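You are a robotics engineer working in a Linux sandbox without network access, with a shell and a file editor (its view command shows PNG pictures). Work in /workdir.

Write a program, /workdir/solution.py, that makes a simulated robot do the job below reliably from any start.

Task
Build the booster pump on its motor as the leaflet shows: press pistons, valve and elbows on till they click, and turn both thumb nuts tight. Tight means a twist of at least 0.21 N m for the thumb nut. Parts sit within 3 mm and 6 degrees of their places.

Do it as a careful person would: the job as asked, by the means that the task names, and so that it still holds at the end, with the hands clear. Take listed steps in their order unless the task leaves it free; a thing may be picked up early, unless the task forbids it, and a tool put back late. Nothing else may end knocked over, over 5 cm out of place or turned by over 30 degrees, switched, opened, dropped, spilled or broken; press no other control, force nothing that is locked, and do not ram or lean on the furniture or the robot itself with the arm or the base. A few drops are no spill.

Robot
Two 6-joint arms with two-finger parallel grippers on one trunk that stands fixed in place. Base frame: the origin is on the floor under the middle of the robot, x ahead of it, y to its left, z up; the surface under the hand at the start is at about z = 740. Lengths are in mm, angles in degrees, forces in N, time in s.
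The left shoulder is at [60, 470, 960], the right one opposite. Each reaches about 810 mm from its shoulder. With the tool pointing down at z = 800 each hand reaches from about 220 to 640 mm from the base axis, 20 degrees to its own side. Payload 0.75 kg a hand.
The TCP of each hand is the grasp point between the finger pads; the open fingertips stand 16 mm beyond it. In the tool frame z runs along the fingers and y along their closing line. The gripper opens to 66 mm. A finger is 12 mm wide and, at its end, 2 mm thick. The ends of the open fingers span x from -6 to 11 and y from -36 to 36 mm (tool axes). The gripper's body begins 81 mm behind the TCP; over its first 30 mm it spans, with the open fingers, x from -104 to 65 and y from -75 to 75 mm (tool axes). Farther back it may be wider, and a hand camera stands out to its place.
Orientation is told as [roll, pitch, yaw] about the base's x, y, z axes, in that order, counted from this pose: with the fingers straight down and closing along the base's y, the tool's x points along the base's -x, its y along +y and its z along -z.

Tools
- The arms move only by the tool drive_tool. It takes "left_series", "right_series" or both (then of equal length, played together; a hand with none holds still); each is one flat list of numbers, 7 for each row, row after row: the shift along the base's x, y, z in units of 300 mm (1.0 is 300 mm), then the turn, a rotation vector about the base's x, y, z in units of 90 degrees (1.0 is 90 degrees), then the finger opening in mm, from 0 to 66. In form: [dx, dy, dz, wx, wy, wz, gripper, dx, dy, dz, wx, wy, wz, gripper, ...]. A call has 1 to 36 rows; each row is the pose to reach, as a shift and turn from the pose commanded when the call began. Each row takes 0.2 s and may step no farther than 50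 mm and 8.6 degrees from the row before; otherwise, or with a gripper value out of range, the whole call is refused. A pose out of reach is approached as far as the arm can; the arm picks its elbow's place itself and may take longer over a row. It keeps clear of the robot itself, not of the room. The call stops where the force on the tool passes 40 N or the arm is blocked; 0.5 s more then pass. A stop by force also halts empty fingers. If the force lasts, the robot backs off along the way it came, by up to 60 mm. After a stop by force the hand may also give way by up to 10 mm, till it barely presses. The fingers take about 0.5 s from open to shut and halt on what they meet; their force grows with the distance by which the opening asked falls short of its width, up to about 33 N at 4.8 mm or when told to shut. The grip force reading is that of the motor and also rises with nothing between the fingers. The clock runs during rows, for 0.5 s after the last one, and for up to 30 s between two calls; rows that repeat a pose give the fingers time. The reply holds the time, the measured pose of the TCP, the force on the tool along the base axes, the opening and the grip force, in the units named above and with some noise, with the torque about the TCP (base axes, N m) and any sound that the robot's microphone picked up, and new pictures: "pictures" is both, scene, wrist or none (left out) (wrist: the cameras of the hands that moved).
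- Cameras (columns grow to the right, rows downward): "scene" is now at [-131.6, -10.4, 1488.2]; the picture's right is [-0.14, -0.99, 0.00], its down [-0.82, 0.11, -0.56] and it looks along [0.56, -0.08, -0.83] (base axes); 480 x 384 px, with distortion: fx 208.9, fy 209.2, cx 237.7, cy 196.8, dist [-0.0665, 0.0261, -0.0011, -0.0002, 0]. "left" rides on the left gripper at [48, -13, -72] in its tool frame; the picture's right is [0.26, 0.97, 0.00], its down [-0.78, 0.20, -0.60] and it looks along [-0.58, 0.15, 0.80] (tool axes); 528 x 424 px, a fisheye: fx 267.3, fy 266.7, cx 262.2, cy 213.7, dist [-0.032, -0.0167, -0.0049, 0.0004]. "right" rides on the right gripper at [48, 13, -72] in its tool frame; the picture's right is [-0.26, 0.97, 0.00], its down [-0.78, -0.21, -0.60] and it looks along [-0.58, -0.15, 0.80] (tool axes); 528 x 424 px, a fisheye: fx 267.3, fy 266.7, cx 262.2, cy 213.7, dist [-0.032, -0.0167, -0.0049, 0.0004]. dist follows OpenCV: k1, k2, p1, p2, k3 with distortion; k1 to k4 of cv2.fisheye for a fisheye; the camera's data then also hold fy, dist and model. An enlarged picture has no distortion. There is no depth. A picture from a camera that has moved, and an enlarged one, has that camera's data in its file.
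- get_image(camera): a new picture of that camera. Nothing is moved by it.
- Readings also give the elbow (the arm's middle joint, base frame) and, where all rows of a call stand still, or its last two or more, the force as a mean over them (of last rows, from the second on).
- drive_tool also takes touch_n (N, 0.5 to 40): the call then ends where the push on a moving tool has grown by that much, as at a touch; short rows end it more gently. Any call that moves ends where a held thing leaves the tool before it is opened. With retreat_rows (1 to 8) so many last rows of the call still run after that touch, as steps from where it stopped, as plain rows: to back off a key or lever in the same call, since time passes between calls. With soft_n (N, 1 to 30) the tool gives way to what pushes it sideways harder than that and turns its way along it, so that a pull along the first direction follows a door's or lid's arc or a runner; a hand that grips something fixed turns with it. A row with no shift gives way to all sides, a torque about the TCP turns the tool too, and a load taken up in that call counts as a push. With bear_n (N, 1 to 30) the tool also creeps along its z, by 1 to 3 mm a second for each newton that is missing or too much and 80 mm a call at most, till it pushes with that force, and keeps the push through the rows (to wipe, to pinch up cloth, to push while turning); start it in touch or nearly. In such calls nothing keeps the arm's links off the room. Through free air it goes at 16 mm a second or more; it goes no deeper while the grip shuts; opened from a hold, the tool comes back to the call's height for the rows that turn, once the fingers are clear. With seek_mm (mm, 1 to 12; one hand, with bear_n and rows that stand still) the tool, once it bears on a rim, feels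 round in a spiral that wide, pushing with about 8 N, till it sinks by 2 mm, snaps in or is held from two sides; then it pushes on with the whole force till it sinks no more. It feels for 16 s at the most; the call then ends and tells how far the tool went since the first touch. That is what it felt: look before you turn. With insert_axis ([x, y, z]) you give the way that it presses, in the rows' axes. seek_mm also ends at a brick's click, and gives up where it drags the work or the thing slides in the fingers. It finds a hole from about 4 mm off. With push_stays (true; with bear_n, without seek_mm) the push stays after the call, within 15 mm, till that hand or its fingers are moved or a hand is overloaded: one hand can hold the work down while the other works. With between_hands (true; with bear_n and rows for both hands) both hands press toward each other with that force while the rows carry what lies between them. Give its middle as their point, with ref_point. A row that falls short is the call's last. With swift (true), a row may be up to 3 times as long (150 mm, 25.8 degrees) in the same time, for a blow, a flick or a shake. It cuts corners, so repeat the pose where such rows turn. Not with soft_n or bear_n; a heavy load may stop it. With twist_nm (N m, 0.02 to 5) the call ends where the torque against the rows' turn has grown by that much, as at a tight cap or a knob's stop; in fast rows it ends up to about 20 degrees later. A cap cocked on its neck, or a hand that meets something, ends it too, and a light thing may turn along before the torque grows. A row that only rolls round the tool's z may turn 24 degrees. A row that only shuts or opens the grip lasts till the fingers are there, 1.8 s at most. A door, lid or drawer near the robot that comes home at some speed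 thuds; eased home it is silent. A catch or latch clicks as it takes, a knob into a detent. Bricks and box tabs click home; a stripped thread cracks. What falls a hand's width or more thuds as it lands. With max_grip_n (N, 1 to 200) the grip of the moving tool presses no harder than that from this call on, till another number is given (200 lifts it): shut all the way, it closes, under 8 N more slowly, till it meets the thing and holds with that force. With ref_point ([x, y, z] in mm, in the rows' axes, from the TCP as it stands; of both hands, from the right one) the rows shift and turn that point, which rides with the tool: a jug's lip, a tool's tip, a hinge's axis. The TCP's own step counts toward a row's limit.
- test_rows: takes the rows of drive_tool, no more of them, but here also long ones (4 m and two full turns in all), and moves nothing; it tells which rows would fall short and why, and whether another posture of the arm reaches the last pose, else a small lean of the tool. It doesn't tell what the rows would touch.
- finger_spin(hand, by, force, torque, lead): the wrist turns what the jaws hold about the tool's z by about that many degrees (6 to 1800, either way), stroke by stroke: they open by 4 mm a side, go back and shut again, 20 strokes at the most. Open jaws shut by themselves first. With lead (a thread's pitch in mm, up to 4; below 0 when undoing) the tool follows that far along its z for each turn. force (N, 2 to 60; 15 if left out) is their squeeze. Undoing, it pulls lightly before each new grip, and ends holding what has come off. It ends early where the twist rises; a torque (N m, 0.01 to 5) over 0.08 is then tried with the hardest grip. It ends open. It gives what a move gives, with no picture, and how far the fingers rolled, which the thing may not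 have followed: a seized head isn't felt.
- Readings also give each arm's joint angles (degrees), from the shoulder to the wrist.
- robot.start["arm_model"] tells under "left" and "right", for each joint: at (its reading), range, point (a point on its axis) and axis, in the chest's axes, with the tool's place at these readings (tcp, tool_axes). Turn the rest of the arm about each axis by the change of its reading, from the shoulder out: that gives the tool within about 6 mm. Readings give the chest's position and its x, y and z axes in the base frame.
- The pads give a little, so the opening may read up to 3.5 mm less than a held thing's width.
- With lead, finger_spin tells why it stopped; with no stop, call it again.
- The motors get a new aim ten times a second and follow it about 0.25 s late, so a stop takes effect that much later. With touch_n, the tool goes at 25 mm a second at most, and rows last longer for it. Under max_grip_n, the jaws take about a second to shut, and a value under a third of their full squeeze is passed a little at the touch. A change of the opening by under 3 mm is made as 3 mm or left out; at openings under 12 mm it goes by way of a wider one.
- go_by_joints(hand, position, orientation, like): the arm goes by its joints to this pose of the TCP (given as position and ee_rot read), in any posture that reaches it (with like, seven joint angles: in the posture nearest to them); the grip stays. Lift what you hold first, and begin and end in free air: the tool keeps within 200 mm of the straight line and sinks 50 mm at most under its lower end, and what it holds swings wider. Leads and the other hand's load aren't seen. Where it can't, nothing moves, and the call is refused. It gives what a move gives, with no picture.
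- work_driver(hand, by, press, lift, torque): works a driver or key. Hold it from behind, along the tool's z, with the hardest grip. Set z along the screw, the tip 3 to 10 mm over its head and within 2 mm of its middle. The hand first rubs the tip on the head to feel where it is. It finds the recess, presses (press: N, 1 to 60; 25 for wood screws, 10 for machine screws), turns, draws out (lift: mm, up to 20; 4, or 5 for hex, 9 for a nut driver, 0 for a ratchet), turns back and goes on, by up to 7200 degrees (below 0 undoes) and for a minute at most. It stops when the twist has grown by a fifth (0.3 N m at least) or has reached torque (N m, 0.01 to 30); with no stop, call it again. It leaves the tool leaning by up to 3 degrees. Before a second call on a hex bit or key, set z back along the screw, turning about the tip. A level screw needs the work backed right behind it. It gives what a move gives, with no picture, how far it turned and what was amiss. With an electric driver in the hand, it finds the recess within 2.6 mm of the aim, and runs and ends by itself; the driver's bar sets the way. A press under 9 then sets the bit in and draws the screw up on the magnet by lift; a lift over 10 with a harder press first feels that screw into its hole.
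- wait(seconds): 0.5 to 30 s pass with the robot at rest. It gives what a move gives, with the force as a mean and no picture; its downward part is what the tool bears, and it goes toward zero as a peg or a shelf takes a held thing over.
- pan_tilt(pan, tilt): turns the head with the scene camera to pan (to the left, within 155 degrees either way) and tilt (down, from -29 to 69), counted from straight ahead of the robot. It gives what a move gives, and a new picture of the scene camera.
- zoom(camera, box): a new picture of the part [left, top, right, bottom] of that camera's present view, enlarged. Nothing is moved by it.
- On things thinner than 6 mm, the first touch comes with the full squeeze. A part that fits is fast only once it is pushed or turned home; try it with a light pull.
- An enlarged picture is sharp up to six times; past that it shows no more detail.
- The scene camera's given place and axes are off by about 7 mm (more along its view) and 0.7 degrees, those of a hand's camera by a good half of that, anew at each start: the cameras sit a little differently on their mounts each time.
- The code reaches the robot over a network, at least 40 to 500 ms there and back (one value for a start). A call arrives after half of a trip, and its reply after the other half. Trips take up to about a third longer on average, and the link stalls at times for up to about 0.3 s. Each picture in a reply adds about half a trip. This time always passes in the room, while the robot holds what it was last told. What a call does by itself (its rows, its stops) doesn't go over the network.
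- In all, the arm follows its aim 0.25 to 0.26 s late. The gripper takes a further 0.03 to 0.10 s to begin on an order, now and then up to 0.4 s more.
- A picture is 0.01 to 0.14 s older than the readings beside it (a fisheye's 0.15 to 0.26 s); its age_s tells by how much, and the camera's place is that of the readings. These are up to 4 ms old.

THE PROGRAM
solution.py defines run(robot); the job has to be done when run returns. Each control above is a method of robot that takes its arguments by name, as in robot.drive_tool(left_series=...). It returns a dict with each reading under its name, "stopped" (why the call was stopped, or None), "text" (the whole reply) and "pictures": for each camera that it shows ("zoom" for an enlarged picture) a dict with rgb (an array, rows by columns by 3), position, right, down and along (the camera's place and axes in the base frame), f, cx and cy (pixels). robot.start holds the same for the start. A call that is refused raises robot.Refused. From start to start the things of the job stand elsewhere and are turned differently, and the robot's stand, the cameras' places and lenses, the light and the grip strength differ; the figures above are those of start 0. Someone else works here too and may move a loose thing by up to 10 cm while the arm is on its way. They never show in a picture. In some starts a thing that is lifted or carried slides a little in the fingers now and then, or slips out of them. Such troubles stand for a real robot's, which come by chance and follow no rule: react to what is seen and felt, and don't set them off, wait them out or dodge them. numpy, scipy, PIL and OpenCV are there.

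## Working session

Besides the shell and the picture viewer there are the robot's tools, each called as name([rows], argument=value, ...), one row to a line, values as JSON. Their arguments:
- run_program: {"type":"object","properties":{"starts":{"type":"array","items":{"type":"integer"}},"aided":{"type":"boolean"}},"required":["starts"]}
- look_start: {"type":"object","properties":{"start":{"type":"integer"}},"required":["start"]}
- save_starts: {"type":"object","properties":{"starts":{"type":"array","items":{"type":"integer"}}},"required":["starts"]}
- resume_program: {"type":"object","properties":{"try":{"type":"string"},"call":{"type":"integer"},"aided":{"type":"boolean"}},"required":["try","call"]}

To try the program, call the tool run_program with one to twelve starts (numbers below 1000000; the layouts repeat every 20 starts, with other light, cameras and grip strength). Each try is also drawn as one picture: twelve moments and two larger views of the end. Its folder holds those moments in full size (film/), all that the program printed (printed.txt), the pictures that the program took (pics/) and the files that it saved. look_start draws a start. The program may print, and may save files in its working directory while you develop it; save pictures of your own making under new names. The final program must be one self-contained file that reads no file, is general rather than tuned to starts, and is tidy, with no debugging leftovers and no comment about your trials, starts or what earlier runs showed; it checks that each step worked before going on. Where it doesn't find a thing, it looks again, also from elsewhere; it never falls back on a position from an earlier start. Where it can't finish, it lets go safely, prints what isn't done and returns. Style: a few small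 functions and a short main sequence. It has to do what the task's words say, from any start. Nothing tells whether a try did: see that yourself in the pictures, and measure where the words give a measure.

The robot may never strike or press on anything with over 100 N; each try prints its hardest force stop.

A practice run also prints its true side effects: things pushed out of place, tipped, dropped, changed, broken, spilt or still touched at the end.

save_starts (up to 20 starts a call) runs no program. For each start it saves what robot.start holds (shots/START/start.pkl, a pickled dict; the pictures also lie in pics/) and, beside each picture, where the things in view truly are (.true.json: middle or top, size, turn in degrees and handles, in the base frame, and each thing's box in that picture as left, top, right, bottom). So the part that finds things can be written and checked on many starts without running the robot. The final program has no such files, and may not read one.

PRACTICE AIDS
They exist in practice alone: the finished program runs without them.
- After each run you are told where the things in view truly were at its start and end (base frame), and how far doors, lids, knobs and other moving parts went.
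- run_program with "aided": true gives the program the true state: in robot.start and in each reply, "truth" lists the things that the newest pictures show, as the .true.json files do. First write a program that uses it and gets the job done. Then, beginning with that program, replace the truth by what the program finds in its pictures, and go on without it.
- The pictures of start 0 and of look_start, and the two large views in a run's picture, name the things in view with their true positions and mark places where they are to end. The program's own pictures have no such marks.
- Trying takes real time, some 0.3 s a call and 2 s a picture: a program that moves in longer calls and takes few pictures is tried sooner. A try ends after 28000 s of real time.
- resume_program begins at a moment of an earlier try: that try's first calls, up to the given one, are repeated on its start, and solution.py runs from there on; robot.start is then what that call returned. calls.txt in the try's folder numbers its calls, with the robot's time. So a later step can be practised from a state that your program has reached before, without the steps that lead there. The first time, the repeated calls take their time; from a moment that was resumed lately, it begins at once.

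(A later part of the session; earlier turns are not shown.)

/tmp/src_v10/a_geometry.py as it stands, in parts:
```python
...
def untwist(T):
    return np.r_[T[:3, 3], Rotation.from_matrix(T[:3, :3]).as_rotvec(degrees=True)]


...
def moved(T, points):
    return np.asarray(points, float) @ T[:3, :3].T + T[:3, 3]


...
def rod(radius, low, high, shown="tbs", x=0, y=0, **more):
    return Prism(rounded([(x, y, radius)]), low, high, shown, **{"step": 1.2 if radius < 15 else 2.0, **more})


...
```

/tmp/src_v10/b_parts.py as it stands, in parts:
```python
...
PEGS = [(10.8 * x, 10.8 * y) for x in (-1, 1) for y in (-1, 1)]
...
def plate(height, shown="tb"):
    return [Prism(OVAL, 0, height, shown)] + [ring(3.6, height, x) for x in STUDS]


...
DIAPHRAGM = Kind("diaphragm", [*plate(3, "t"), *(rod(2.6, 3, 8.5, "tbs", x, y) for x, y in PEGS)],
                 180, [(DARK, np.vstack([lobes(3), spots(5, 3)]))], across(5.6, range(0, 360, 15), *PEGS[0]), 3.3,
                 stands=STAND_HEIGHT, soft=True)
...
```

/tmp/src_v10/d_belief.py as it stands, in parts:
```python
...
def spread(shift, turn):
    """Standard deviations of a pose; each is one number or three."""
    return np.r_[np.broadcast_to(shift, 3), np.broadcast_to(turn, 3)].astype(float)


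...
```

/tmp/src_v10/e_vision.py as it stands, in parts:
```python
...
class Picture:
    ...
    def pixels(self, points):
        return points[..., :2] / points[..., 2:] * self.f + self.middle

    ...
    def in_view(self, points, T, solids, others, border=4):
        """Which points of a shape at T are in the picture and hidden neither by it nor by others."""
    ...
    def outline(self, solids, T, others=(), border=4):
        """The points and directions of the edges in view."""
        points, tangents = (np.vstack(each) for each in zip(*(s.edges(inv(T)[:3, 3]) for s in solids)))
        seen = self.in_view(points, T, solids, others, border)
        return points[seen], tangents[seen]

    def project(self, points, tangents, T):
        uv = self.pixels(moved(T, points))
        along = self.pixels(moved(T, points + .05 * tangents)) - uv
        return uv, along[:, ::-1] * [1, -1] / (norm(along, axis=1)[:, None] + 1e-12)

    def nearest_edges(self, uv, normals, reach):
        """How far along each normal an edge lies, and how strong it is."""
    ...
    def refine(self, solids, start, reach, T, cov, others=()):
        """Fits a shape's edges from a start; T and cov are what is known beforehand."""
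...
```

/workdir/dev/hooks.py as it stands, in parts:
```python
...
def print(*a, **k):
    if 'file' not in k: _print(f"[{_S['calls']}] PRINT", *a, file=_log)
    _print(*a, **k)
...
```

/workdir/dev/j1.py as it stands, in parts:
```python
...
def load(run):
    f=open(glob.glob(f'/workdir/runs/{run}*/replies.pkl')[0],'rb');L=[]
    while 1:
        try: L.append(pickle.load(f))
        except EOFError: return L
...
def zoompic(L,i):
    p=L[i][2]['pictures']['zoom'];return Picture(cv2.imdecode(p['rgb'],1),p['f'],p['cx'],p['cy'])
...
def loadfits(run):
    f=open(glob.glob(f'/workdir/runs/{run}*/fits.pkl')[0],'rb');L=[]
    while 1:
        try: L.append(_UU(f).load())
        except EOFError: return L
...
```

View /tmp/m.jpg

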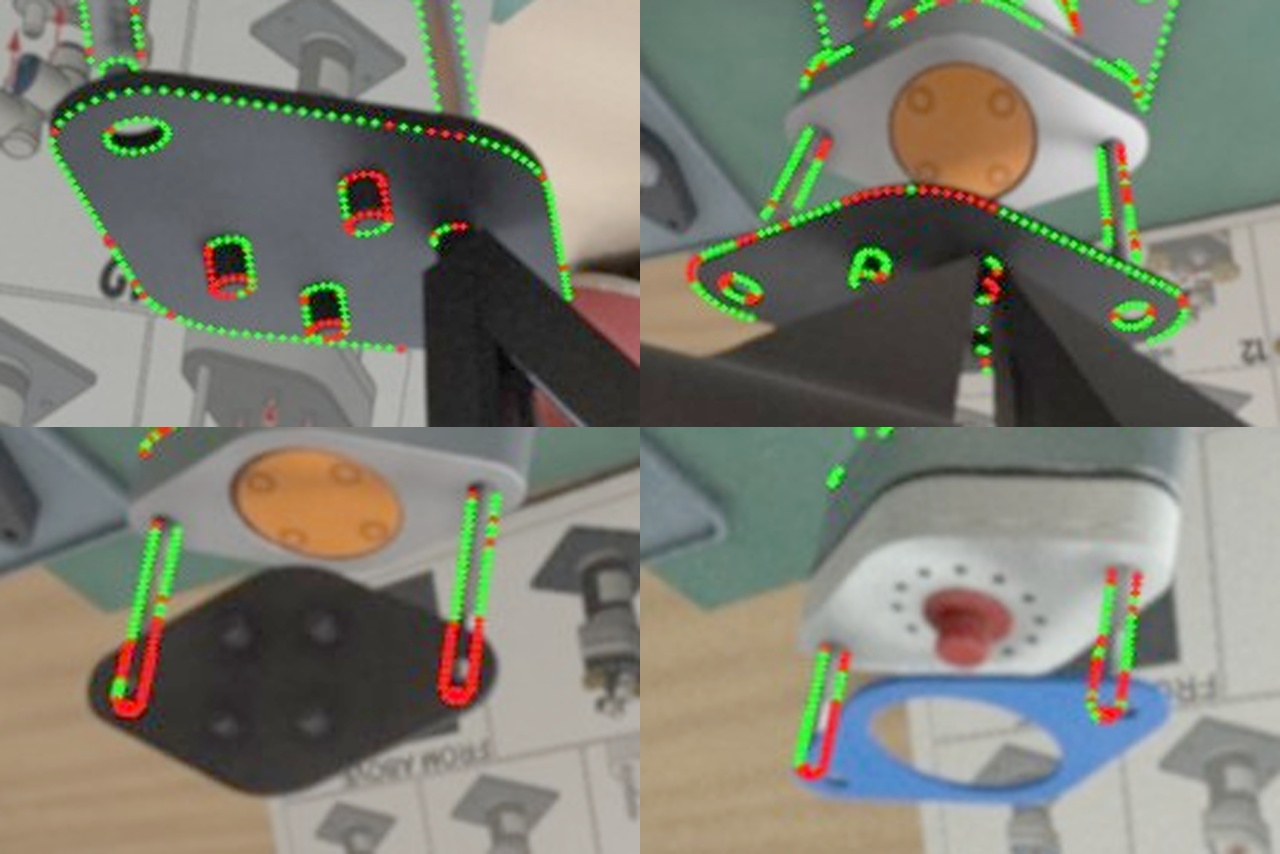

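```bash
cd /workdir; cat > /tmp/d1.py <<'E'
from j1 import *
variants={'t':DIAPHRAGM.solids,
 'tb':[*plate(3,'tb'), *(rod(2.6, 3, 8.5, "tbs", x, y) for x, y in PEGS)],
 'tb0':[*plate(3,'tb')]}
res={k:[] for k in variants}; per={}
for run in ('044_start147','044_start150','044_start152','044_start159','043_start131','044_start145'):
    L=load(run); Fs=[f for f in loadfits(run) if f[1] is DIAPHRAGM][2:8]
    for n,kind,T,sh,others in Fs:
        pic=zoompic(L,n); line=f'{run[-3:]} p{n} px/mm {pic.f/T[2,3]:.1f} '
        for k,s in variants.items():
            f=pic.refine(s,T,4,T,np.diag(spread(1,1.5)**2),others); d=untwist(inv(T)@f.T)
            line+=f'| {k} {f.share:.2f} '+' '.join(f'{x:4.1f}' for x in d); res[k].append(f.share)
        print(line)
    del L
print({k:np.mean(v) for k,v in res.items()})
E
dev/py /tmp/d1.py
```

```text
147 p174 px/mm 2.8 | t 0.58  0.0  0.0  0.0 -0.0  0.1 -0.1| tb 0.55  0.0  0.0  0.0 -0.0  0.1 -0.1| tb0 0.64 -0.1 -0.1 -0.1 -0.2  0.0 -0.0
147 p180 px/mm 2.4 | t 0.61  0.1 -0.3 -0.5  0.3 -0.2  0.1| tb 0.59  0.1 -0.3 -0.3  0.3  0.3 -0.4| tb0 0.68  0.2 -0.7 -0.7  0.3  0.0 -0.2
147 p187 px/mm 1.7 | t 0.66  0.2  0.1  0.2 -2.0  0.0  0.3| tb 0.67 -0.0 -0.1  0.0 -0.6  0.1 -0.0| tb0 0.64 -0.4  0.0  0.2 -0.8 -0.6  0.9
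147 p188 px/mm 3.2 | t 0.69  0.4 -0.2 -0.3 -0.4  0.2  0.2| tb 0.71  0.5 -0.3 -0.4 -0.3  0.2  0.2| tb0 0.91  0.5 -0.3 -0.3 -0.3  0.2  0.2
147 p190 px/mm 1.7 | t 0.69  0.0 -0.0 -0.0 -0.4 -0.1 -0.1| tb 0.61  0.0 -0.1 -0.0 -0.3 -0.0 -0.1| tb0 0.64 -0.4  0.2  0.2 -0.5 -0.6  0.7
147 p191 px/mm 3.2 | t 0.68  0.3 -0.2 -0.3 -0.3  0.2  0.2| tb 0.68  0.4 -0.2 -0.2  0.0  0.1  0.1| tb0 0.89  0.5 -0.2 -0.2 -0.0  0.1  0.2
150 p204 px/mm 2.9 | t 0.54 -0.0 -0.1  0.1  0.0 -0.1 -0.2| tb 0.50 -0.0 -0.1  0.1  0.0 -0.1 -0.2| tb0 0.58 -0.0 -0.0  0.0  0.1 -0.1 -0.1
150 p211 px/mm 2.6 | t 0.53 -0.0 -0.1  0.1 -0.1 -0.0 -0.0| tb 0.48  0.0 -0.1  0.1 -0.1  0.0 -0.0| tb0 0.54  0.0 -0.0  0.0 -0.1 -0.0 -0.0
150 p217 px/mm 2.7 | t 0.56 -0.0 -0.2  0.2 -0.1  0.0  0.0| tb 0.48 -0.0 -0.2  0.1 -0.1  0.0  0.0| tb0 0.51 -0.0 -0.2  0.1 -0.1 -0.0 -0.0
150 p218 px/mm 3.3 | t 0.75  0.3  0.1  0.2 -0.2 -0.1  0.0| tb 0.75  0.2  0.1  0.2 -0.2 -0.1  0.0| tb0 0.94  0.2  0.2  0.2 -0.1 -0.1  0.1
150 p221 px/mm 3.4 | t 0.73  0.1  0.1  0.1 -0.2 -0.1  0.0| tb 0.72  0.1  0.0  0.1 -0.2 -0.1  0.0| tb0 0.93  0.1  0.1  0.1 -0.2 -0.1  0.0
150 p239 px/mm 2.6 | t 0.51 -0.1 -0.7  0.6 -0.4  0.0 -0.3| tb 0.44 -0.1 -0.7  0.5 -0.4 -0.0 -0.3| tb0 0.52 -0.0 -0.5  0.4 -0.3 -0.1 -0.4
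152 p240 px/mm 1.9 | t 0.74 -0.0  0.1  0.0  0.1  0.0  0.0| tb 0.74 -0.0  0.0 -0.0  0.1  0.0  0.0| tb0 0.87 -0.0 -0.0 -0.0  0.1  0.0  0.1
152 p246 px/mm 1.9 | t 0.76 -0.0  0.2  0.1  0.1  0.0 -0.1| tb 0.69 -0.0  0.1  0.1  0.1  0.0 -0.1| tb0 0.82 -0.2  0.0  0.0  0.2 -0.1  0.3
152 p256 px/mm 2.0 | t 0.75 -0.0 -0.0 -0.0  0.0 -0.0  0.1| tb 0.73  0.2 -0.1  0.0  0.2  0.2 -0.2| tb0 0.84  0.3 -0.0  0.0  0.2  0.2 -0.2
152 p257 px/mm 3.5 | t 0.69 -0.7 -0.1  0.2 -0.4 -0.1 -0.1| tb 0.69  0.3  0.0 -0.1 -0.2  0.0  0.1| tb0 0.85  0.2 -0.0 -0.1 -0.2  0.0  0.1
152 p262 px/mm 2.0 | t 0.73  0.0 -0.2 -0.1  0.2  0.0  0.1| tb 0.71  0.2 -0.2 -0.1  0.4  0.2 -0.1| tb0 0.83  0.3 -0.2 -0.1  0.4  0.2 -0.1
152 p263 px/mm 3.5 | t 0.71 -0.8 -0.1  0.2 -0.4 -0.0 -0.2| tb 0.67 -0.1 -0.1  0.0 -0.3  0.1  0.0| tb0 0.84 -0.2 -0.1  0.1 -0.3  0.1  0.1
159 p205 px/mm 2.6 | t 0.75 -0.0 -0.0  0.0 -0.1  0.1  0.1| tb 0.74 -0.0 -0.0  0.0 -0.0  0.0  0.0| tb0 0.91 -0.0  0.0 -0.0 -0.0 -0.0 -0.1
159 p210 px/mm 2.3 | t 0.88  0.0 -0.0  0.1  0.1 -0.0  0.0| tb 0.89  0.1  0.0  0.1  0.1 -0.2 -0.1| tb0 0.94  0.1 -0.0  0.2  0.2 -0.3 -0.1
159 p218 px/mm 1.7 | t 0.77 -0.0 -0.2  0.2 -0.1 -0.3 -0.3| tb 0.68  0.0 -0.2  0.2  0.0 -0.3 -0.3| tb0 0.68  0.1 -0.2 -0.1 -0.0  0.9  0.8
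159 p219 px/mm 3.2 | t 0.74 -0.5 -0.2  0.2  0.0  0.2  0.3| tb 0.76 -0.4 -0.1  0.2 -0.1  0.1  0.3| tb0 0.86 -0.4 -0.2  0.2 -0.1  0.0  0.3
159 p221 px/mm 2.4 | t 0.82 -0.1 -0.2  0.3 -0.2 -0.1  0.1| tb 0.84 -0.1 -0.2  0.3 -0.2 -0.2  0.2| tb0 0.90 -0.1 -0.2  0.3 -0.2 -0.2  0.1
159 p222 px/mm 3.3 | t 0.77 -0.4 -0.2  0.2  0.0  0.1  0.2| tb 0.77 -0.3 -0.2  0.2 -0.2 -0.0  0.2| tb0 0.85 -0.4 -0.2  0.3 -0.2 -0.0  0.2
131 p196 px/mm 2.8 | t 0.72 -0.1  0.1 -0.1  0.4  0.2  0.1| tb 0.69 -0.1  0.1 -0.2  0.5  0.2  0.1| tb0 0.78 -0.0  0.2 -0.3  0.5  0.6  0.4
131 p203 px/mm 2.5 | t 0.58  0.1 -0.1  0.1 -0.3 -0.1 -0.1| tb 0.54  0.1 -0.1  0.1 -0.2 -0.1 -0.1| tb0 0.63  0.1 -0.0 -0.1 -0.1 -0.2  0.0
131 p211 px/mm 1.9 | t 0.70 -0.0  0.0 -0.0  0.1  0.0 -0.0| tb 0.65 -0.0  0.1 -0.1  0.2  0.1  0.0| tb0 0.71 -0.0  0.1 -0.2  0.3  0.2  0.1
131 p212 px/mm 3.2 | t 0.74 -0.1 -0.0 -0.0 -0.1 -0.0  0.0| tb 0.74 -0.2 -0.1 -0.1 -0.0 -0.1  0.0| tb0 0.92 -0.3 -0.1 -0.1 -0.0 -0.1  0.0
131 p214 px/mm 1.9 | t 0.70 -0.1  0.0  0.0  0.4 -0.3 -0.4| tb 0.65 -0.1  0.1 -0.0  0.5 -0.2 -0.3| tb0 0.71  0.0  0.0 -0.0  0.4  0.1 -0.1
131 p215 px/mm 3.2 | t 0.76 -0.1 -0.1 -0.1 -0.1 -0.0  0.0| tb 0.75 -0.4 -0.3 -0.2 -0.1 -0.1 -0.0| tb0 0.88 -0.4 -0.2 -0.2 -0.1 -0.1 -0.0
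145 p161 px/mm 2.9 | t 0.71 -0.0  0.0  0.0  0.0 -0.0  0.0| tb 0.72 -0.0  0.0  0.0  0.0 -0.1  0.1| tb0 0.91 -0.0  0.0  0.0  0.1 -0.1  0.1
145 p167 px/mm 2.6 | t 0.80  0.0  0.1  0.1  0.0  0.0 -0.1| tb 0.83 -0.0 -0.0  0.0  0.1  0.0 -0.0| tb0 0.95 -0.1  0.1  0.1  0.2 -0.1  0.2
145 p177 px/mm 2.3 | t 0.77 -0.0 -0.0 -0.0 -0.0 -0.0  0.0| tb 0.81  0.0 -0.0 -0.0  0.4  0.0 -0.1| tb0 0.93  0.3 -0.1 -0.0  0.2  0.3 -0.6
145 p178 px/mm 3.1 | t 0.65  0.5 -0.3 -0.2  0.0 -0.1  0.1| tb 0.67  0.5 -0.3 -0.2  0.2 -0.1  0.1| tb0 0.87  0.5 -0.3 -0.2  0.2 -0.1  0.1
145 p180 px/mm 2.3 | t 0.80 -0.2 -0.3 -0.2 -0.3 -0.1  0.2| tb 0.82 -0.2 -0.4 -0.2 -0.4 -0.1  0.3| tb0 0.91 -0.0 -0.5 -0.3 -0.3  0.2 -0.3
145 p181 px/mm 3.1 | t 0.67  0.4 -0.5 -0.3 -0.0  0.0 -0.1| tb 0.69  0.4 -0.4 -0.2  0.1 -0.1  0.0| tb0 0.94  0.4 -0.4 -0.2  0.1 -0.1 -0.0
{'t': np.float64(0.7020009577900116), 'tb': np.float64(0.68457331166784), 'tb0': np.float64(0.7990314459872594)}
```

```bash
cd /workdir; cat > /tmp/d2.py <<'E'
from j1 import *
base=[*plate(3,'tb')]; data=[]; crops=[]
for run in ('044_start147','044_start150','044_start152','044_start159','043_start131','044_start145','044_start157','044_start144'):
    L=load(run); Fs=[f for f in loadfits(run) if f[1] is DIAPHRAGM][:12]; k=0
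    for n,kind,T,sh,others in Fs:
        pic=zoompic(L,n); f=pic.refine(base,T,4,T,np.diag(spread(1,1.5)**2),others)
        if f.share>.85 and pic.f/T[2,3]>2.7:
            data.append((pic,f.T,others))
            if k==0:
                k=1; best=None
                for x,y in PEGS:
                    P=np.array([[x,y,z] for z in (3,6,8.5)])
                    if pic.in_view(P,f.T,(),others).all(): best=(x,y)
                if best:
                    c=pic.pixels(moved(f.T,[*best,5.5])); s=6; M=np.array([[s,0,150-s*c[0]],[0,s,150-s*c[1]]])
                    im=cv2.warpAffine(pic.image,M,(300,300),flags=cv2.INTER_CUBIC); im=(255*(np.clip(im,0,255)/255)**.55).astype(np.uint8)
                    P,t=pic.outline([rod(2.6,3,8.5,'tbs',*best)],f.T)
                    for u in pic.pixels(moved(f.T,P))@M[:,:2].T+M[:,2]: cv2.circle(im,tuple(u.astype(int).tolist()),1,(255,0,0),-1)
                    crops.append(im[...,::-1])
    del L
crops=(crops*8)[:8]; cv2.imwrite('/tmp/m.jpg',np.vstack([np.hstack(crops[:4]),np.hstack(crops[4:])]))
def score(mk):
    a=[]
    for pic,T,o in data:
        s=[mk(x,y) for x,y in PEGS]; P,t=pic.outline(s+[rod(2.6,3,8,'',x,y) for x,y in PEGS][:0],T,o)
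        if len(P)<4: continue
        uv,n=pic.project(P,t,T); d,g=pic.nearest_edges(uv,n,2.5); a+=list((g>0)&(abs(d)<.8))
    return np.mean(a)
print(len(data))
print('sides',[(r,round(score(lambda x,y:rod(r,3.5,8,'s',x,y)),2)) for r in (2.2,2.4,2.6,2.8,3,3.2)])
print('base',[(r,round(score(lambda x,y:rod(r,3,8,'b',x,y)),2)) for r in (2.2,2.4,2.6,2.8,3,3.2)])
for z in (7,7.5,8,8.5,9,9.5): print('top',z,[(r,round(float(score(lambda x,y:rod(r,3,z,'t',x,y))),2)) for r in (1.4,1.7,2,2.3,2.6,2.9)])
E
dev/py /tmp/d2.py | sed 's/np.float64//g'
```

```text
29
sides [(2.2, (0.08)), (2.4, (0.19)), (2.6, (0.38)), (2.8, (0.52)), (3, (0.51)), (3.2, (0.44))]
base [(2.2, (0.23)), (2.4, (0.4)), (2.6, (0.52)), (2.8, (0.55)), (3, (0.53)), (3.2, (0.41))]
top 7 [(1.4, 0.22), (1.7, 0.22), (2, 0.18), (2.3, 0.12), (2.6, 0.16), (2.9, 0.18)]
top 7.5 [(1.4, 0.2), (1.7, 0.24), (2, 0.31), (2.3, 0.3), (2.6, 0.27), (2.9, 0.25)]
top 8 [(1.4, 0.06), (1.7, 0.06), (2, 0.08), (2.3, 0.22), (2.6, 0.35), (2.9, 0.42)]
top 8.5 [(1.4, 0.2), (1.7, 0.16), (2, 0.12), (2.3, 0.13), (2.6, 0.22), (2.9, 0.29)]
top 9 [(1.4, 0.25), (1.7, 0.36), (2, 0.39), (2.3, 0.31), (2.6, 0.18), (2.9, 0.12)]
top 9.5 [(1.4, 0.18), (1.7, 0.21), (2, 0.25), (2.3, 0.24), (2.6, 0.24), (2.9, 0.18)]
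```

View /tmp/m.jpg

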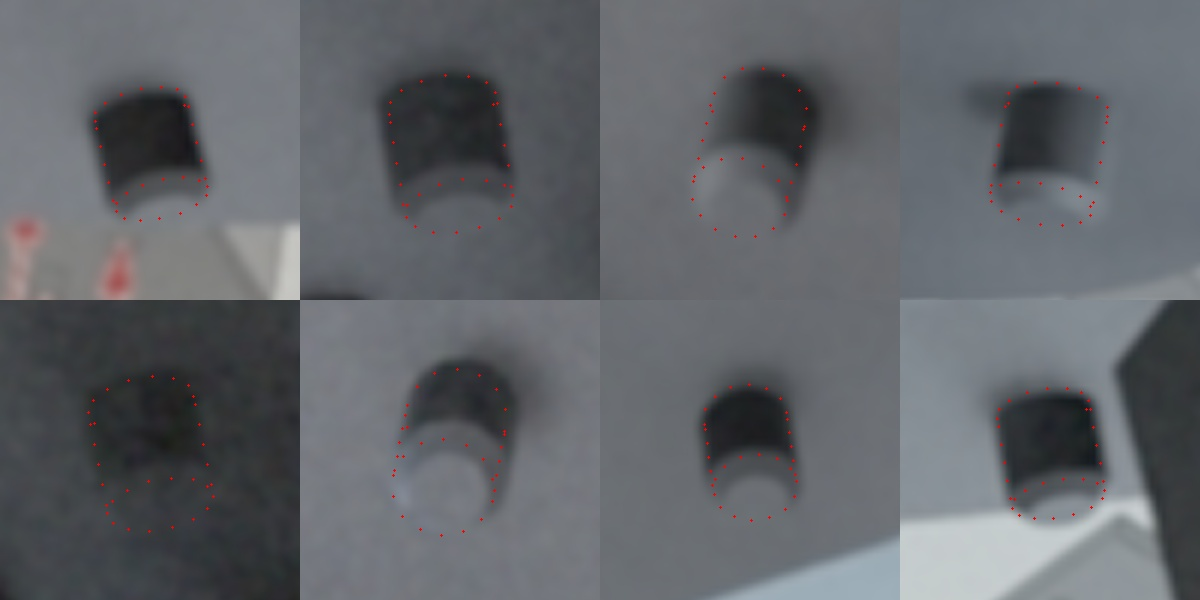

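```bash
cd /workdir; wc -l src/*.py; cat src/a_geometry.py src/b_parts.py src/d_belief.py
```

```text
  204 src/a_geometry.py
  132 src/b_parts.py
   54 src/c_kinematics.py
  132 src/d_belief.py
  219 src/e_vision.py
  197 src/f_robot.py
  211 src/g_rig.py
  161 src/h_plan.py
  294 src/i_skills.py
  137 src/j_nuts.py
   75 src/z_main.py
 1816 total
"""Builds the booster pump on its motor in the order of the leaflet.

The parts are found by fitting their outlines to enlarged pictures. One Kalman filter holds
their poses together with the errors of the arms and the cameras. Lengths are in mm, angles
in degrees, forces in N.
"""
import collections
import functools
import itertools

import cv2
import numpy as np
from numpy.linalg import inv, norm, solve
from scipy.spatial import ConvexHull, KDTree
from scipy.spatial.transform import Rotation


class Trouble(Exception):
    """A step did not work."""


# ---------------------------------------------------------------- poses

def pose(rotation, position):
    T = np.eye(4)
    T[:3, :3], T[:3, 3] = rotation, position
    return T


def at(x=0, y=0, z=0, yaw=0):
    c, s = np.cos(np.radians(yaw)), np.sin(np.radians(yaw))
    return np.array([[c, -s, 0, x], [s, c, 0, y], [0, 0, 1, z], [0, 0, 0, 1.0]])


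def pitched(angle):
    c, s = np.cos(np.radians(angle)), np.sin(np.radians(angle))
    return np.array([[c, 0, s, 0], [0, 1, 0, 0], [-s, 0, c, 0], [0, 0, 0, 1.0]])


def rolled(angle):
    c, s = np.cos(np.radians(angle)), np.sin(np.radians(angle))
    return np.array([[1, 0, 0, 0], [0, c, -s, 0], [0, s, c, 0], [0, 0, 0, 1.0]])


def twist(v):
    """The pose of a shift and a rotation vector."""
    return pose(cv2.Rodrigues(np.radians(np.array(v[3:], float)))[0], v[:3])


def untwist(T):
    return np.r_[T[:3, 3], Rotation.from_matrix(T[:3, :3]).as_rotvec(degrees=True)]


def small(T):
    """Like untwist, for a pose that is hardly turned."""
    return np.r_[T[:3, 3], np.degrees([T[2, 1] - T[1, 2], T[0, 2] - T[2, 0], T[1, 0] - T[0, 1]]) / 2]


def carried(T):
    """Turns a small motion in a frame's axes into that of a frame which rides on it at T."""
    R, (x, y, z) = T[:3, :3].T, np.radians(T[:3, 3])
    return np.block([[R, R @ [[0, z, -y], [-z, 0, x], [y, -x, 0]]], [np.zeros((3, 3)), R]])


def moved(T, points):
    return np.asarray(points, float) @ T[:3, :3].T + T[:3, 3]


def yaw_of(T):
    return np.degrees(np.arctan2(T[1, 0] - T[0, 1], T[0, 0] + T[1, 1]))


def tilt_of(T):
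    return np.degrees(np.arccos(np.clip(T[2, 2], -1, 1)))


def is_upright(T):
    return tilt_of(T) < 40


def wrap(angle, period=360):
    return (angle + period / 2) % period - period / 2


def least(entries, default=None):
    """The entry that begins with the smallest number."""
    return min(entries, key=lambda entry: entry[0], default=default)


def corners_of(middle, half):
    return np.array(list(itertools.product(*zip(np.subtract(middle, half), np.add(middle, half)))))


def grid(middle, half, step):
    offsets = np.arange(-half, half + 1, step)
    return np.array(list(itertools.product(offsets, offsets))) + middle


def compass(step):
    angles = np.radians(np.arange(0, 360, step))
    return np.c_[np.cos(angles), np.sin(angles)]


# ---------------------------------------------------------------- shapes

class Solid:
    """A convex solid, given by its planes, with points and directions along its edges."""
    planes = None
    points = tangents = np.zeros((0, 3))

    def edges(self, eye):
        return self.points, self.tangents

    def distance(self, points):
        return (points @ self.planes[:, :3].T + self.planes[:, 3]).max(-1)

    def hides(self, points, eye, margin):
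        if self.planes is None:
            return np.zeros(len(points), bool)
        a = points @ self.planes[:, :3].T + self.planes[:, 3] - margin
        b = self.planes[:, :3] @ eye + self.planes[:, 3] - margin
        t = a / (a - b + 1e-12)
        return (b > 0).any() & ~((a > 0) & (b > 0)).any(1) & (np.where(a > 0, t, 0).max(1) < np.where(b > 0, t, 1).min(1))


class Hull(Solid):
    """The hull of some corners; lines are the pairs of corners that show as edges."""

    def __init__(self, corners, lines=()):
        self.skin = corners = np.array(corners, float)
        self.planes = np.unique(ConvexHull(corners).equations.round(6), axis=0)
        for i, j in lines:
            along = corners[j] - corners[i]
            count = int(np.ceil(norm(along) / 1.5))
            self.points = np.vstack([self.points, corners[i] + np.outer((np.arange(count) + .5) / count, along)])
            self.tangents = np.vstack([self.tangents, np.tile(along / norm(along), (count, 1))])


class Prism(Solid):
    """An outline drawn out from one height to another.

    shown names the edges to look for: t for the top rim, b for the bottom rim, s for the sides.
    """

    def __init__(self, outline, low, high, shown="tbs", place=np.eye(4), step=2.0):
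        self.outline, self.shown, self.place, sides = outline, shown, place, compass(10)
        self.heights = low + (high - low) * (lambda n: (np.arange(n) + .5) / n)(max(2, round((high - low) / step)))
        rim, along = self.along_rim(step)
        levels = [z for letter, z in (("t", high), ("b", low)) if letter in shown]
        if levels:
            self.points = moved(place, np.vstack([np.c_[rim, np.full(len(rim), z)] for z in levels]))
            self.tangents = np.tile(np.c_[along, np.zeros(len(rim))], (len(levels), 1)) @ place[:3, :3].T
        levels = np.linspace(low, high, 2 + int((high - low) / 6))
        self.skin = moved(place, np.vstack([np.c_[rim, np.full(len(rim), z)] for z in levels]))
        if high > low:
            walls = np.c_[sides, np.zeros(len(sides)), -(self.outline @ sides.T).max(0)]
            self.planes = np.vstack([walls, [0, 0, 1, -high], [0, 0, -1, low]]) @ inv(place)

    def along_rim(self, step):
        loop = np.vstack([self.outline, self.outline[:1]])
        length = np.r_[0, np.cumsum(norm(np.diff(loop, axis=0), axis=1))]
        count = max(8, round(length[-1] / step))
        stations = (np.arange(count) + .5) * length[-1] / count
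        before, rim, after = (np.stack([np.interp((stations + d) % length[-1], length, c) for c in loop.T], 1)
                              for d in (-.2, 0, .2))
        return rim, (after - before) / norm(after - before, axis=1)[:, None]

    def edges(self, eye):
        if "s" not in self.shown:
            return self.points, self.tangents
        rays = self.outline - moved(inv(self.place), eye)[:2]
        ahead = rays.mean(0)
        bearing = np.arctan2(rays @ [-ahead[1], ahead[0]], rays @ ahead)
        sides = [[*self.outline[i], z] for i in (bearing.argmin(), bearing.argmax()) for z in self.heights]
        return (np.vstack([self.points, moved(self.place, sides)]),
                np.vstack([self.tangents, np.tile(self.place[:3, 2], (len(sides), 1))]))


class Screen(Solid):
    """A solid at a pose, which only hides what is behind it."""

    def __init__(self, solid, T):
        self.planes = None if solid.planes is None else solid.planes @ inv(T)


def rounded(discs):
    """The outline round some discs (x, y, radius)."""
    discs, rays = np.array(discs, float), compass(2)
    outer = discs[np.argmax(rays @ discs[:, :2].T + discs[:, 2], 1)]
    return outer[:, :2] + outer[:, 2:] * rays


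def rod(radius, low, high, shown="tbs", x=0, y=0, **more):
    return Prism(rounded([(x, y, radius)]), low, high, shown, **{"step": 1.2 if radius < 15 else 2.0, **more})


def ring(radius, z, x=0, y=0, **more):
    return rod(radius, z, z, "t", x, y, **more)


def box(xs, ys, zs):
    return Hull(list(itertools.product(xs, ys, zs)))


# ---------------------------------------------------------------- the parts and the gripper

TABLE_Z, TRAY_DEPTH, STAND_HEIGHT = 740, 4, 12
FLANGE_Z = TABLE_Z + 111.4
STUDS, STUD_TIP = (-42, 42), 73.5
OVAL = rounded([(0, 0, 28)] + [(x, 0, 10) for x in STUDS])
FLUTED = compass(360 / 28) * np.tile([1, .945], 14)[:, None]
PEGS = [(10.8 * x, 10.8 * y) for x in (-1, 1) for y in (-1, 1)]
SPIGOTS = (-17, 17)
WHITE, PALE, GREY, DARK, BLACK = (228, 232, 232), (165, 170, 172), (108, 110, 108), (64, 68, 72), (46, 48, 51)
ORANGE, YELLOW, BRASS, RED = (180, 97, 35), (175, 148, 34), (117, 92, 27), (145, 46, 42)
BLUE, NAVY = (62, 115, 200), (50, 85, 140)
ON_SIDE, ON_TOP = pitched(90), pitched(180)
SIDEWAYS = at(z=24.1) @ ON_SIDE


def plate(height, shown="tb"):
    return [Prism(OVAL, 0, height, shown)] + [ring(3.6, height, x) for x in STUDS]


Hold = collections.namedtuple("Hold", "cost frame width")


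def across(width, headings=(0,), x=0, y=0):
    """Holds across something round at x, y. A hold's frame has its y along the fingers' closing line."""
    return [Hold(0, at(x, y, 0, heading), width) for heading in headings]


def waisted():
    """Holds across a plate's middle."""
    return [Hold((heading / 25) ** 2, at(yaw=heading), 56) for heading in range(-21, 22, 7)]


def by_the_wall():
    """Holds on the wall round the gasket's opening. It stays put best a little to either side of its thinnest place."""
    return [Hold(((abs(heading) - 14) / 9) ** 2, at(yaw=heading) @ at(0, wall), 6.2)
            for heading in range(-21, 22, 7) for wall in (-24.9, 24.9)]


class Kind:
    """What is known of a sort of part. Its origin is the middle of its underside.

    period: the turn after which it is the same again (0: round)
    paint: pairs of a colour and the points that have it
    holds, grip_z: where it can be held, and how low
    stands: how far above the table it lies at first
    tipped: the turns in which it may come to lie after a fall
    clicks, soft: whether it snaps on, and whether it is of rubber
    """

    def __init__(self, name, solids, period, paint, holds=(), grip_z=0, stands=TRAY_DEPTH, tipped=(), clicks=False, soft=False):
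        self.name, self.solids, self.period, self.paint, self.holds = name, solids, period, paint, holds
        self.grip_z, self.stands, self.clicks, self.soft = grip_z, stands, clicks, soft
        self.skin = np.vstack([s.skin for s in solids if s.planes is not None])
        self.radius = norm(self.skin[:, :2], axis=1).max()
        self.bottom, self.height = self.skin[:, 2].min(), self.skin[:, 2].max()
        self.middle, self.is_plate = np.array([0, 0, self.height / 2]), self.radius > max(STUDS)
        self.attitudes = [np.eye(4)] + [at(z=-moved(turn, self.skin)[:, 2].min()) @ turn for turn in tipped]

    def headings(self, attitude, step):
        """The turns about the vertical that tell an attitude's poses apart."""
        return np.arange(0, (self.period or 1) if abs(attitude[2, 2]) > .9 else 360, step)


def spots(radius, z, x=0, y=0):
    return np.c_[compass(45) * radius + [x, y], np.full(8, z + .5)]


def lobes(z):
    return np.vstack([spots(4, z, 31), spots(4, z, -31)])


MOTOR = Kind("motor", [
    Prism(OVAL, -7.8, 0, "tb"), rod(35, -16.2, -8.5, "tb"), rod(33.4, -94.3, -16.2, "s", step=4),
    Prism(rounded([(78 * x, 58.7 * y, 1) for x in (-1, 1) for y in (-1, 1)]), -111, -101.4, "t", step=5),
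    rod(3.9, 0, 10, "bs"), ring(2.9, 10.7),
    *(s for x in STUDS for s in (rod(2.75, 0, 57, "s", x, step=2), rod(3, 57, STUD_TIP - 1, "s", x),
                                 ring(2, STUD_TIP, x), ring(3.65, 0, x), rod(3.8, -101, -98, "t", x * 1.567)))],
    180, [(PALE, lobes(0)), (DARK, spots(50, -101))], stands=FLANGE_Z - TABLE_Z)
BEARING = Kind("cam bearing", [rod(12, 0, 11.3, "bs"), *(ring(r, 11.7) for r in (11.4, 10.16, 7.22, 4.27))],
               0, [(GREY, spots(5.7, 11.2)), (BLACK, spots(8.7, 11.2))], across(24), 3, tipped=[ON_SIDE])
WOBBLE = Kind("wobble plate", [rod(20.5, 0, 15.7), ring(12.1, 0),
                               *(ring(r, 15.9, x * 1.025, y * 1.025) for x, y in PEGS for r in (2, 4.1))],
              90, [(ORANGE, spots(9, 12))], across(41, range(0, 90, 15)), 4, tipped=[ON_SIDE, ON_TOP])
HOUSING = Kind("drive housing", [*plate(19.6), ring(21.85, 19.6)], 180, [(WHITE, lobes(20))], waisted(), 6)
DIAPHRAGM = Kind("diaphragm", [*plate(3, "t"), *(rod(2.6, 3, 8.5, "tbs", x, y) for x, y in PEGS)],
                 180, [(DARK, np.vstack([lobes(3), spots(5, 3)]))], across(5.6, range(0, 360, 15), *PEGS[0]), 3.3,
                 stands=STAND_HEIGHT, soft=True)
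PISTON = Kind("piston", [rod(7, 0, 9.2, "bs"), ring(6.4, 9.8), ring(2.7, 0)], 0, [(YELLOW, spots(3.5, 7))], across(14), 4,
              tipped=[ON_SIDE, ON_TOP], clicks=True)
VALVE_PLATE = Kind("valve plate", [*plate(15), rod(2.9, 15, 20, "bs"), *(ring(1.5, 15, x, y) for x, y in 17 * compass(30))],
                   180, [(WHITE, lobes(15)), (WHITE, spots(11, 15))], waisted(), 4)
VALVE = Kind("outlet valve", [rod(11, 0, 1.2, "t"), rod(6.45, 1.2, 10.7, "ts"), ring(5.55, 11.5), ring(3, 0)],
             0, [(RED, spots(3.5, 8))], across(12.9), 3.5, tipped=[pitched(115)], clicks=True, soft=True)
GASKET = Kind("head gasket", [*plate(2, "t"), ring(21.8, 2)], 180, [(BLUE, lobes(2))], by_the_wall(), -5.5,
              stands=STAND_HEIGHT, soft=True)
HEAD = Kind("pump head", [*plate(17.8), *(s for y in SPIGOTS for s in (
    rod(10.6, 17.8, 23.3, "t", 0, y), rod(4.75, 23.3, 35.5, "bs", 0, y), ring(2.6, 37, 0, y)))],
    180, [(BLACK, lobes(18)), (GREY, np.vstack([spots(7.5, 23, 0, y) for y in SPIGOTS]))], waisted(), 5)
NUT = Kind("thumb nut", [Prism(14.5 * FLUTED, 4.45, 13.4, "bs", step=1.1), rod(8.5, 0, 4.45, ""), ring(3.15, 0),
                         Prism(13.93 * FLUTED, 14, 14, "t", step=1.1), ring(3.15, 14)],
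           360 / 14, [(BRASS, spots(9, 11))], across(28.4), 4, tipped=[ON_SIDE, ON_TOP])
ELBOW = Kind("elbow", [rod(8.3, .4, 3.5, "b"), rod(9.97, 3.5, 32.1), ring(7.85, 34.2), rod(9.5, 8, 24.6, "ts", place=SIDEWAYS),
                       rod(7.4, 24.6, 28.1, "t", place=SIDEWAYS), ring(4.8, 28.1, place=SIDEWAYS)],
             360, [(PALE, np.vstack([spots(4, 30), spots(3, 30, 17)])), (NAVY, moved(SIDEWAYS, spots(7.8, 26.3)[4:6]))],
             across(20, (0, 180)) + [hold._replace(cost=2) for hold in across(38.1, (-90, 90), 9)], 20,
             tipped=[ON_SIDE @ at(yaw=-90), ON_SIDE @ at(yaw=90), ON_TOP], clicks=True)

TIP = at(3.3, 0, 16.3)
FINGER = [(-4.9, 0, 0), (4.85, 0, 0), (4.8, 1.8, 0), (-4.9, 1.75, 0),
          (-18.85, 3.8, -36), (11.85, 3.8, -36), (11.85, 17.9, -36), (-18.85, 17.8, -36)]
FINGER_BASE = [(x, y, z) for x in (-33, 22) for y, z in ((6, -72), (29, -72), (7, -96), (28, -96))]
PALM = [box((-35, 28), (-76, 76), (-130, -85)), box((-120, -35), (-24, 24), (-160, -98)),
        box((28, 62), (-26, 26), (-110, -84)), box((-42, 30), (-32, 32), (-230, -130))]


def ajar(width):
    """The opening at which the fingers are just clear of something."""
    return max(width + 3.5, 13)


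@functools.lru_cache(256)
def gripper(opening):
    """The gripper's solids; its origin is the middle between the fingertips."""
    lines = [(0, 1), (1, 2), (2, 3), (0, 4), (1, 5), (2, 6), (3, 7)]
    solids = []
    for side in (-1, 1):
        tip, base = ((np.array(c) + [0, opening / 2, 0]) * [1, side, 1] for c in (FINGER, FINGER_BASE))
        solids += [Hull(tip, lines), Hull(np.vstack([tip[4:], base]))]
    return solids + PALM


# ---------------------------------------------------------------- where things are

def spread(shift, turn):
    """Standard deviations of a pose; each is one number or three."""
    return np.r_[np.broadcast_to(shift, 3), np.broadcast_to(turn, 3)].astype(float)


class Belief:
    """A Kalman filter of the errors of all frames, six numbers for each."""

    def __init__(self):
        self.frames, self.cov = [], np.zeros((0, 0))

    def add(self, frame):
        self.frames.append(frame)
        self.cov = np.pad(self.cov, (0, 6))
        return slice(len(self.cov) - 6, len(self.cov))

    def learn(self, H, information, pull):
        """Takes in a measurement of H times the errors; pull is its information times its value."""
        cross = self.cov @ H.T
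        gain = cross @ inv(np.eye(6) + information @ H @ cross)
        step = gain @ pull
        self.cov -= gain @ information @ cross.T
        self.cov = (self.cov + self.cov.T) / 2 + np.diag((.04 * step) ** 2)
        for frame in self.frames:
            frame.correct(step[frame.slot])


class Frame:
    """A pose in a parent frame, or in the room."""

    def __init__(self, belief, parent, local, doubt):
        self.belief, self.slot = belief, belief.add(self)
        self.put(parent, local, doubt)

    def put(self, parent, local, doubt):
        self.parent, self.local = parent, local
        self.belief.cov[self.slot] = self.belief.cov[:, self.slot] = 0
        self.loosen(doubt)

    @property
    def T(self):
        return self.parent.T @ self.local if self.parent else self.local

    def jacobian(self):
        J = carried(self.local) @ self.parent.jacobian() if self.parent else np.zeros((6, len(self.belief.cov)))
        J[:, self.slot] += np.eye(6)
        return J

    def correct(self, step):
        self.local = self.local @ twist(step)

    def seen_from(self, other):
        """This frame's pose in another one, and how that depends on the errors."""
        if other is None:
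            return self.T, self.jacobian()
        T = inv(other.T) @ self.T
        return T, self.jacobian() - carried(T) @ other.jacobian()

    def loosen(self, doubt):
        self.belief.cov[self.slot, self.slot] += np.diag(doubt ** 2)

    def ride_on(self, parent):
        self.local, H = self.seen_from(parent)
        self.parent, cov = parent, self.belief.cov
        cov[self.slot] = H @ cov
        cov[:, self.slot] = cov @ H.T

    def expect(self, other, T, doubt):
        """Takes in that this frame lies at about T in another one."""
        present, H = self.seen_from(other)
        information = np.diag(doubt ** -2)
        self.belief.learn(H, information, information @ untwist(inv(present) @ T))


class Joints(Frame):
    """The true pose of a tool. Its errors are the offsets of the joints' readings."""

    def __init__(self, belief, linkage):
        super().__init__(belief, None, None, spread(1, (3, 2.5, 2.5)))
        self.linkage, self.read, self.offsets = linkage, np.zeros(6), np.zeros(6)

    @property
    def T(self):
        return self.linkage.forward(self.read + self.offsets)

    def jacobian(self):
        J = np.zeros((6, len(self.belief.cov)))
        J[:, self.slot] = self.linkage.jacobian(self.read + self.offsets)
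        return J

    def correct(self, step):
        self.offsets = self.offsets + step


class Flex(Frame):
    """What the offsets do not explain. It changes as the arm moves."""
    DOUBT = spread(.6, .15)

    def __init__(self, belief, parent):
        super().__init__(belief, parent, np.eye(4), self.DOUBT)

    def fade(self, travel):
        kept = np.exp(-travel / 80)
        self.local = twist(kept * untwist(self.local))
        self.belief.cov[self.slot] *= kept
        self.belief.cov[:, self.slot] *= kept
        self.loosen(self.DOUBT * np.sqrt(1 - kept ** 2))


class Part(Frame):
    def __init__(self, belief, kind):
        super().__init__(belief, None, np.eye(4), spread(0, 0))
        self.kind, self.solids, self.strayed = kind, kind.solids, False

    def loosen(self, doubt, along=(0, 0, 0)):
        """Adds doubt along the room's axes, and along a vector."""
        axes = np.kron(np.eye(2), self.T[:3, :3].T) @ np.c_[np.diag(doubt), [*along, 0, 0, 0]]
        self.belief.cov[self.slot, self.slot] += axes @ axes.T


class Fingers(Frame):
    def __init__(self, belief, parent):
        super().__init__(belief, parent, TIP, spread(.7, .2))
        self.opening = 66

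    @property
    def solids(self):
        return gripper(round(self.opening, 1))
```

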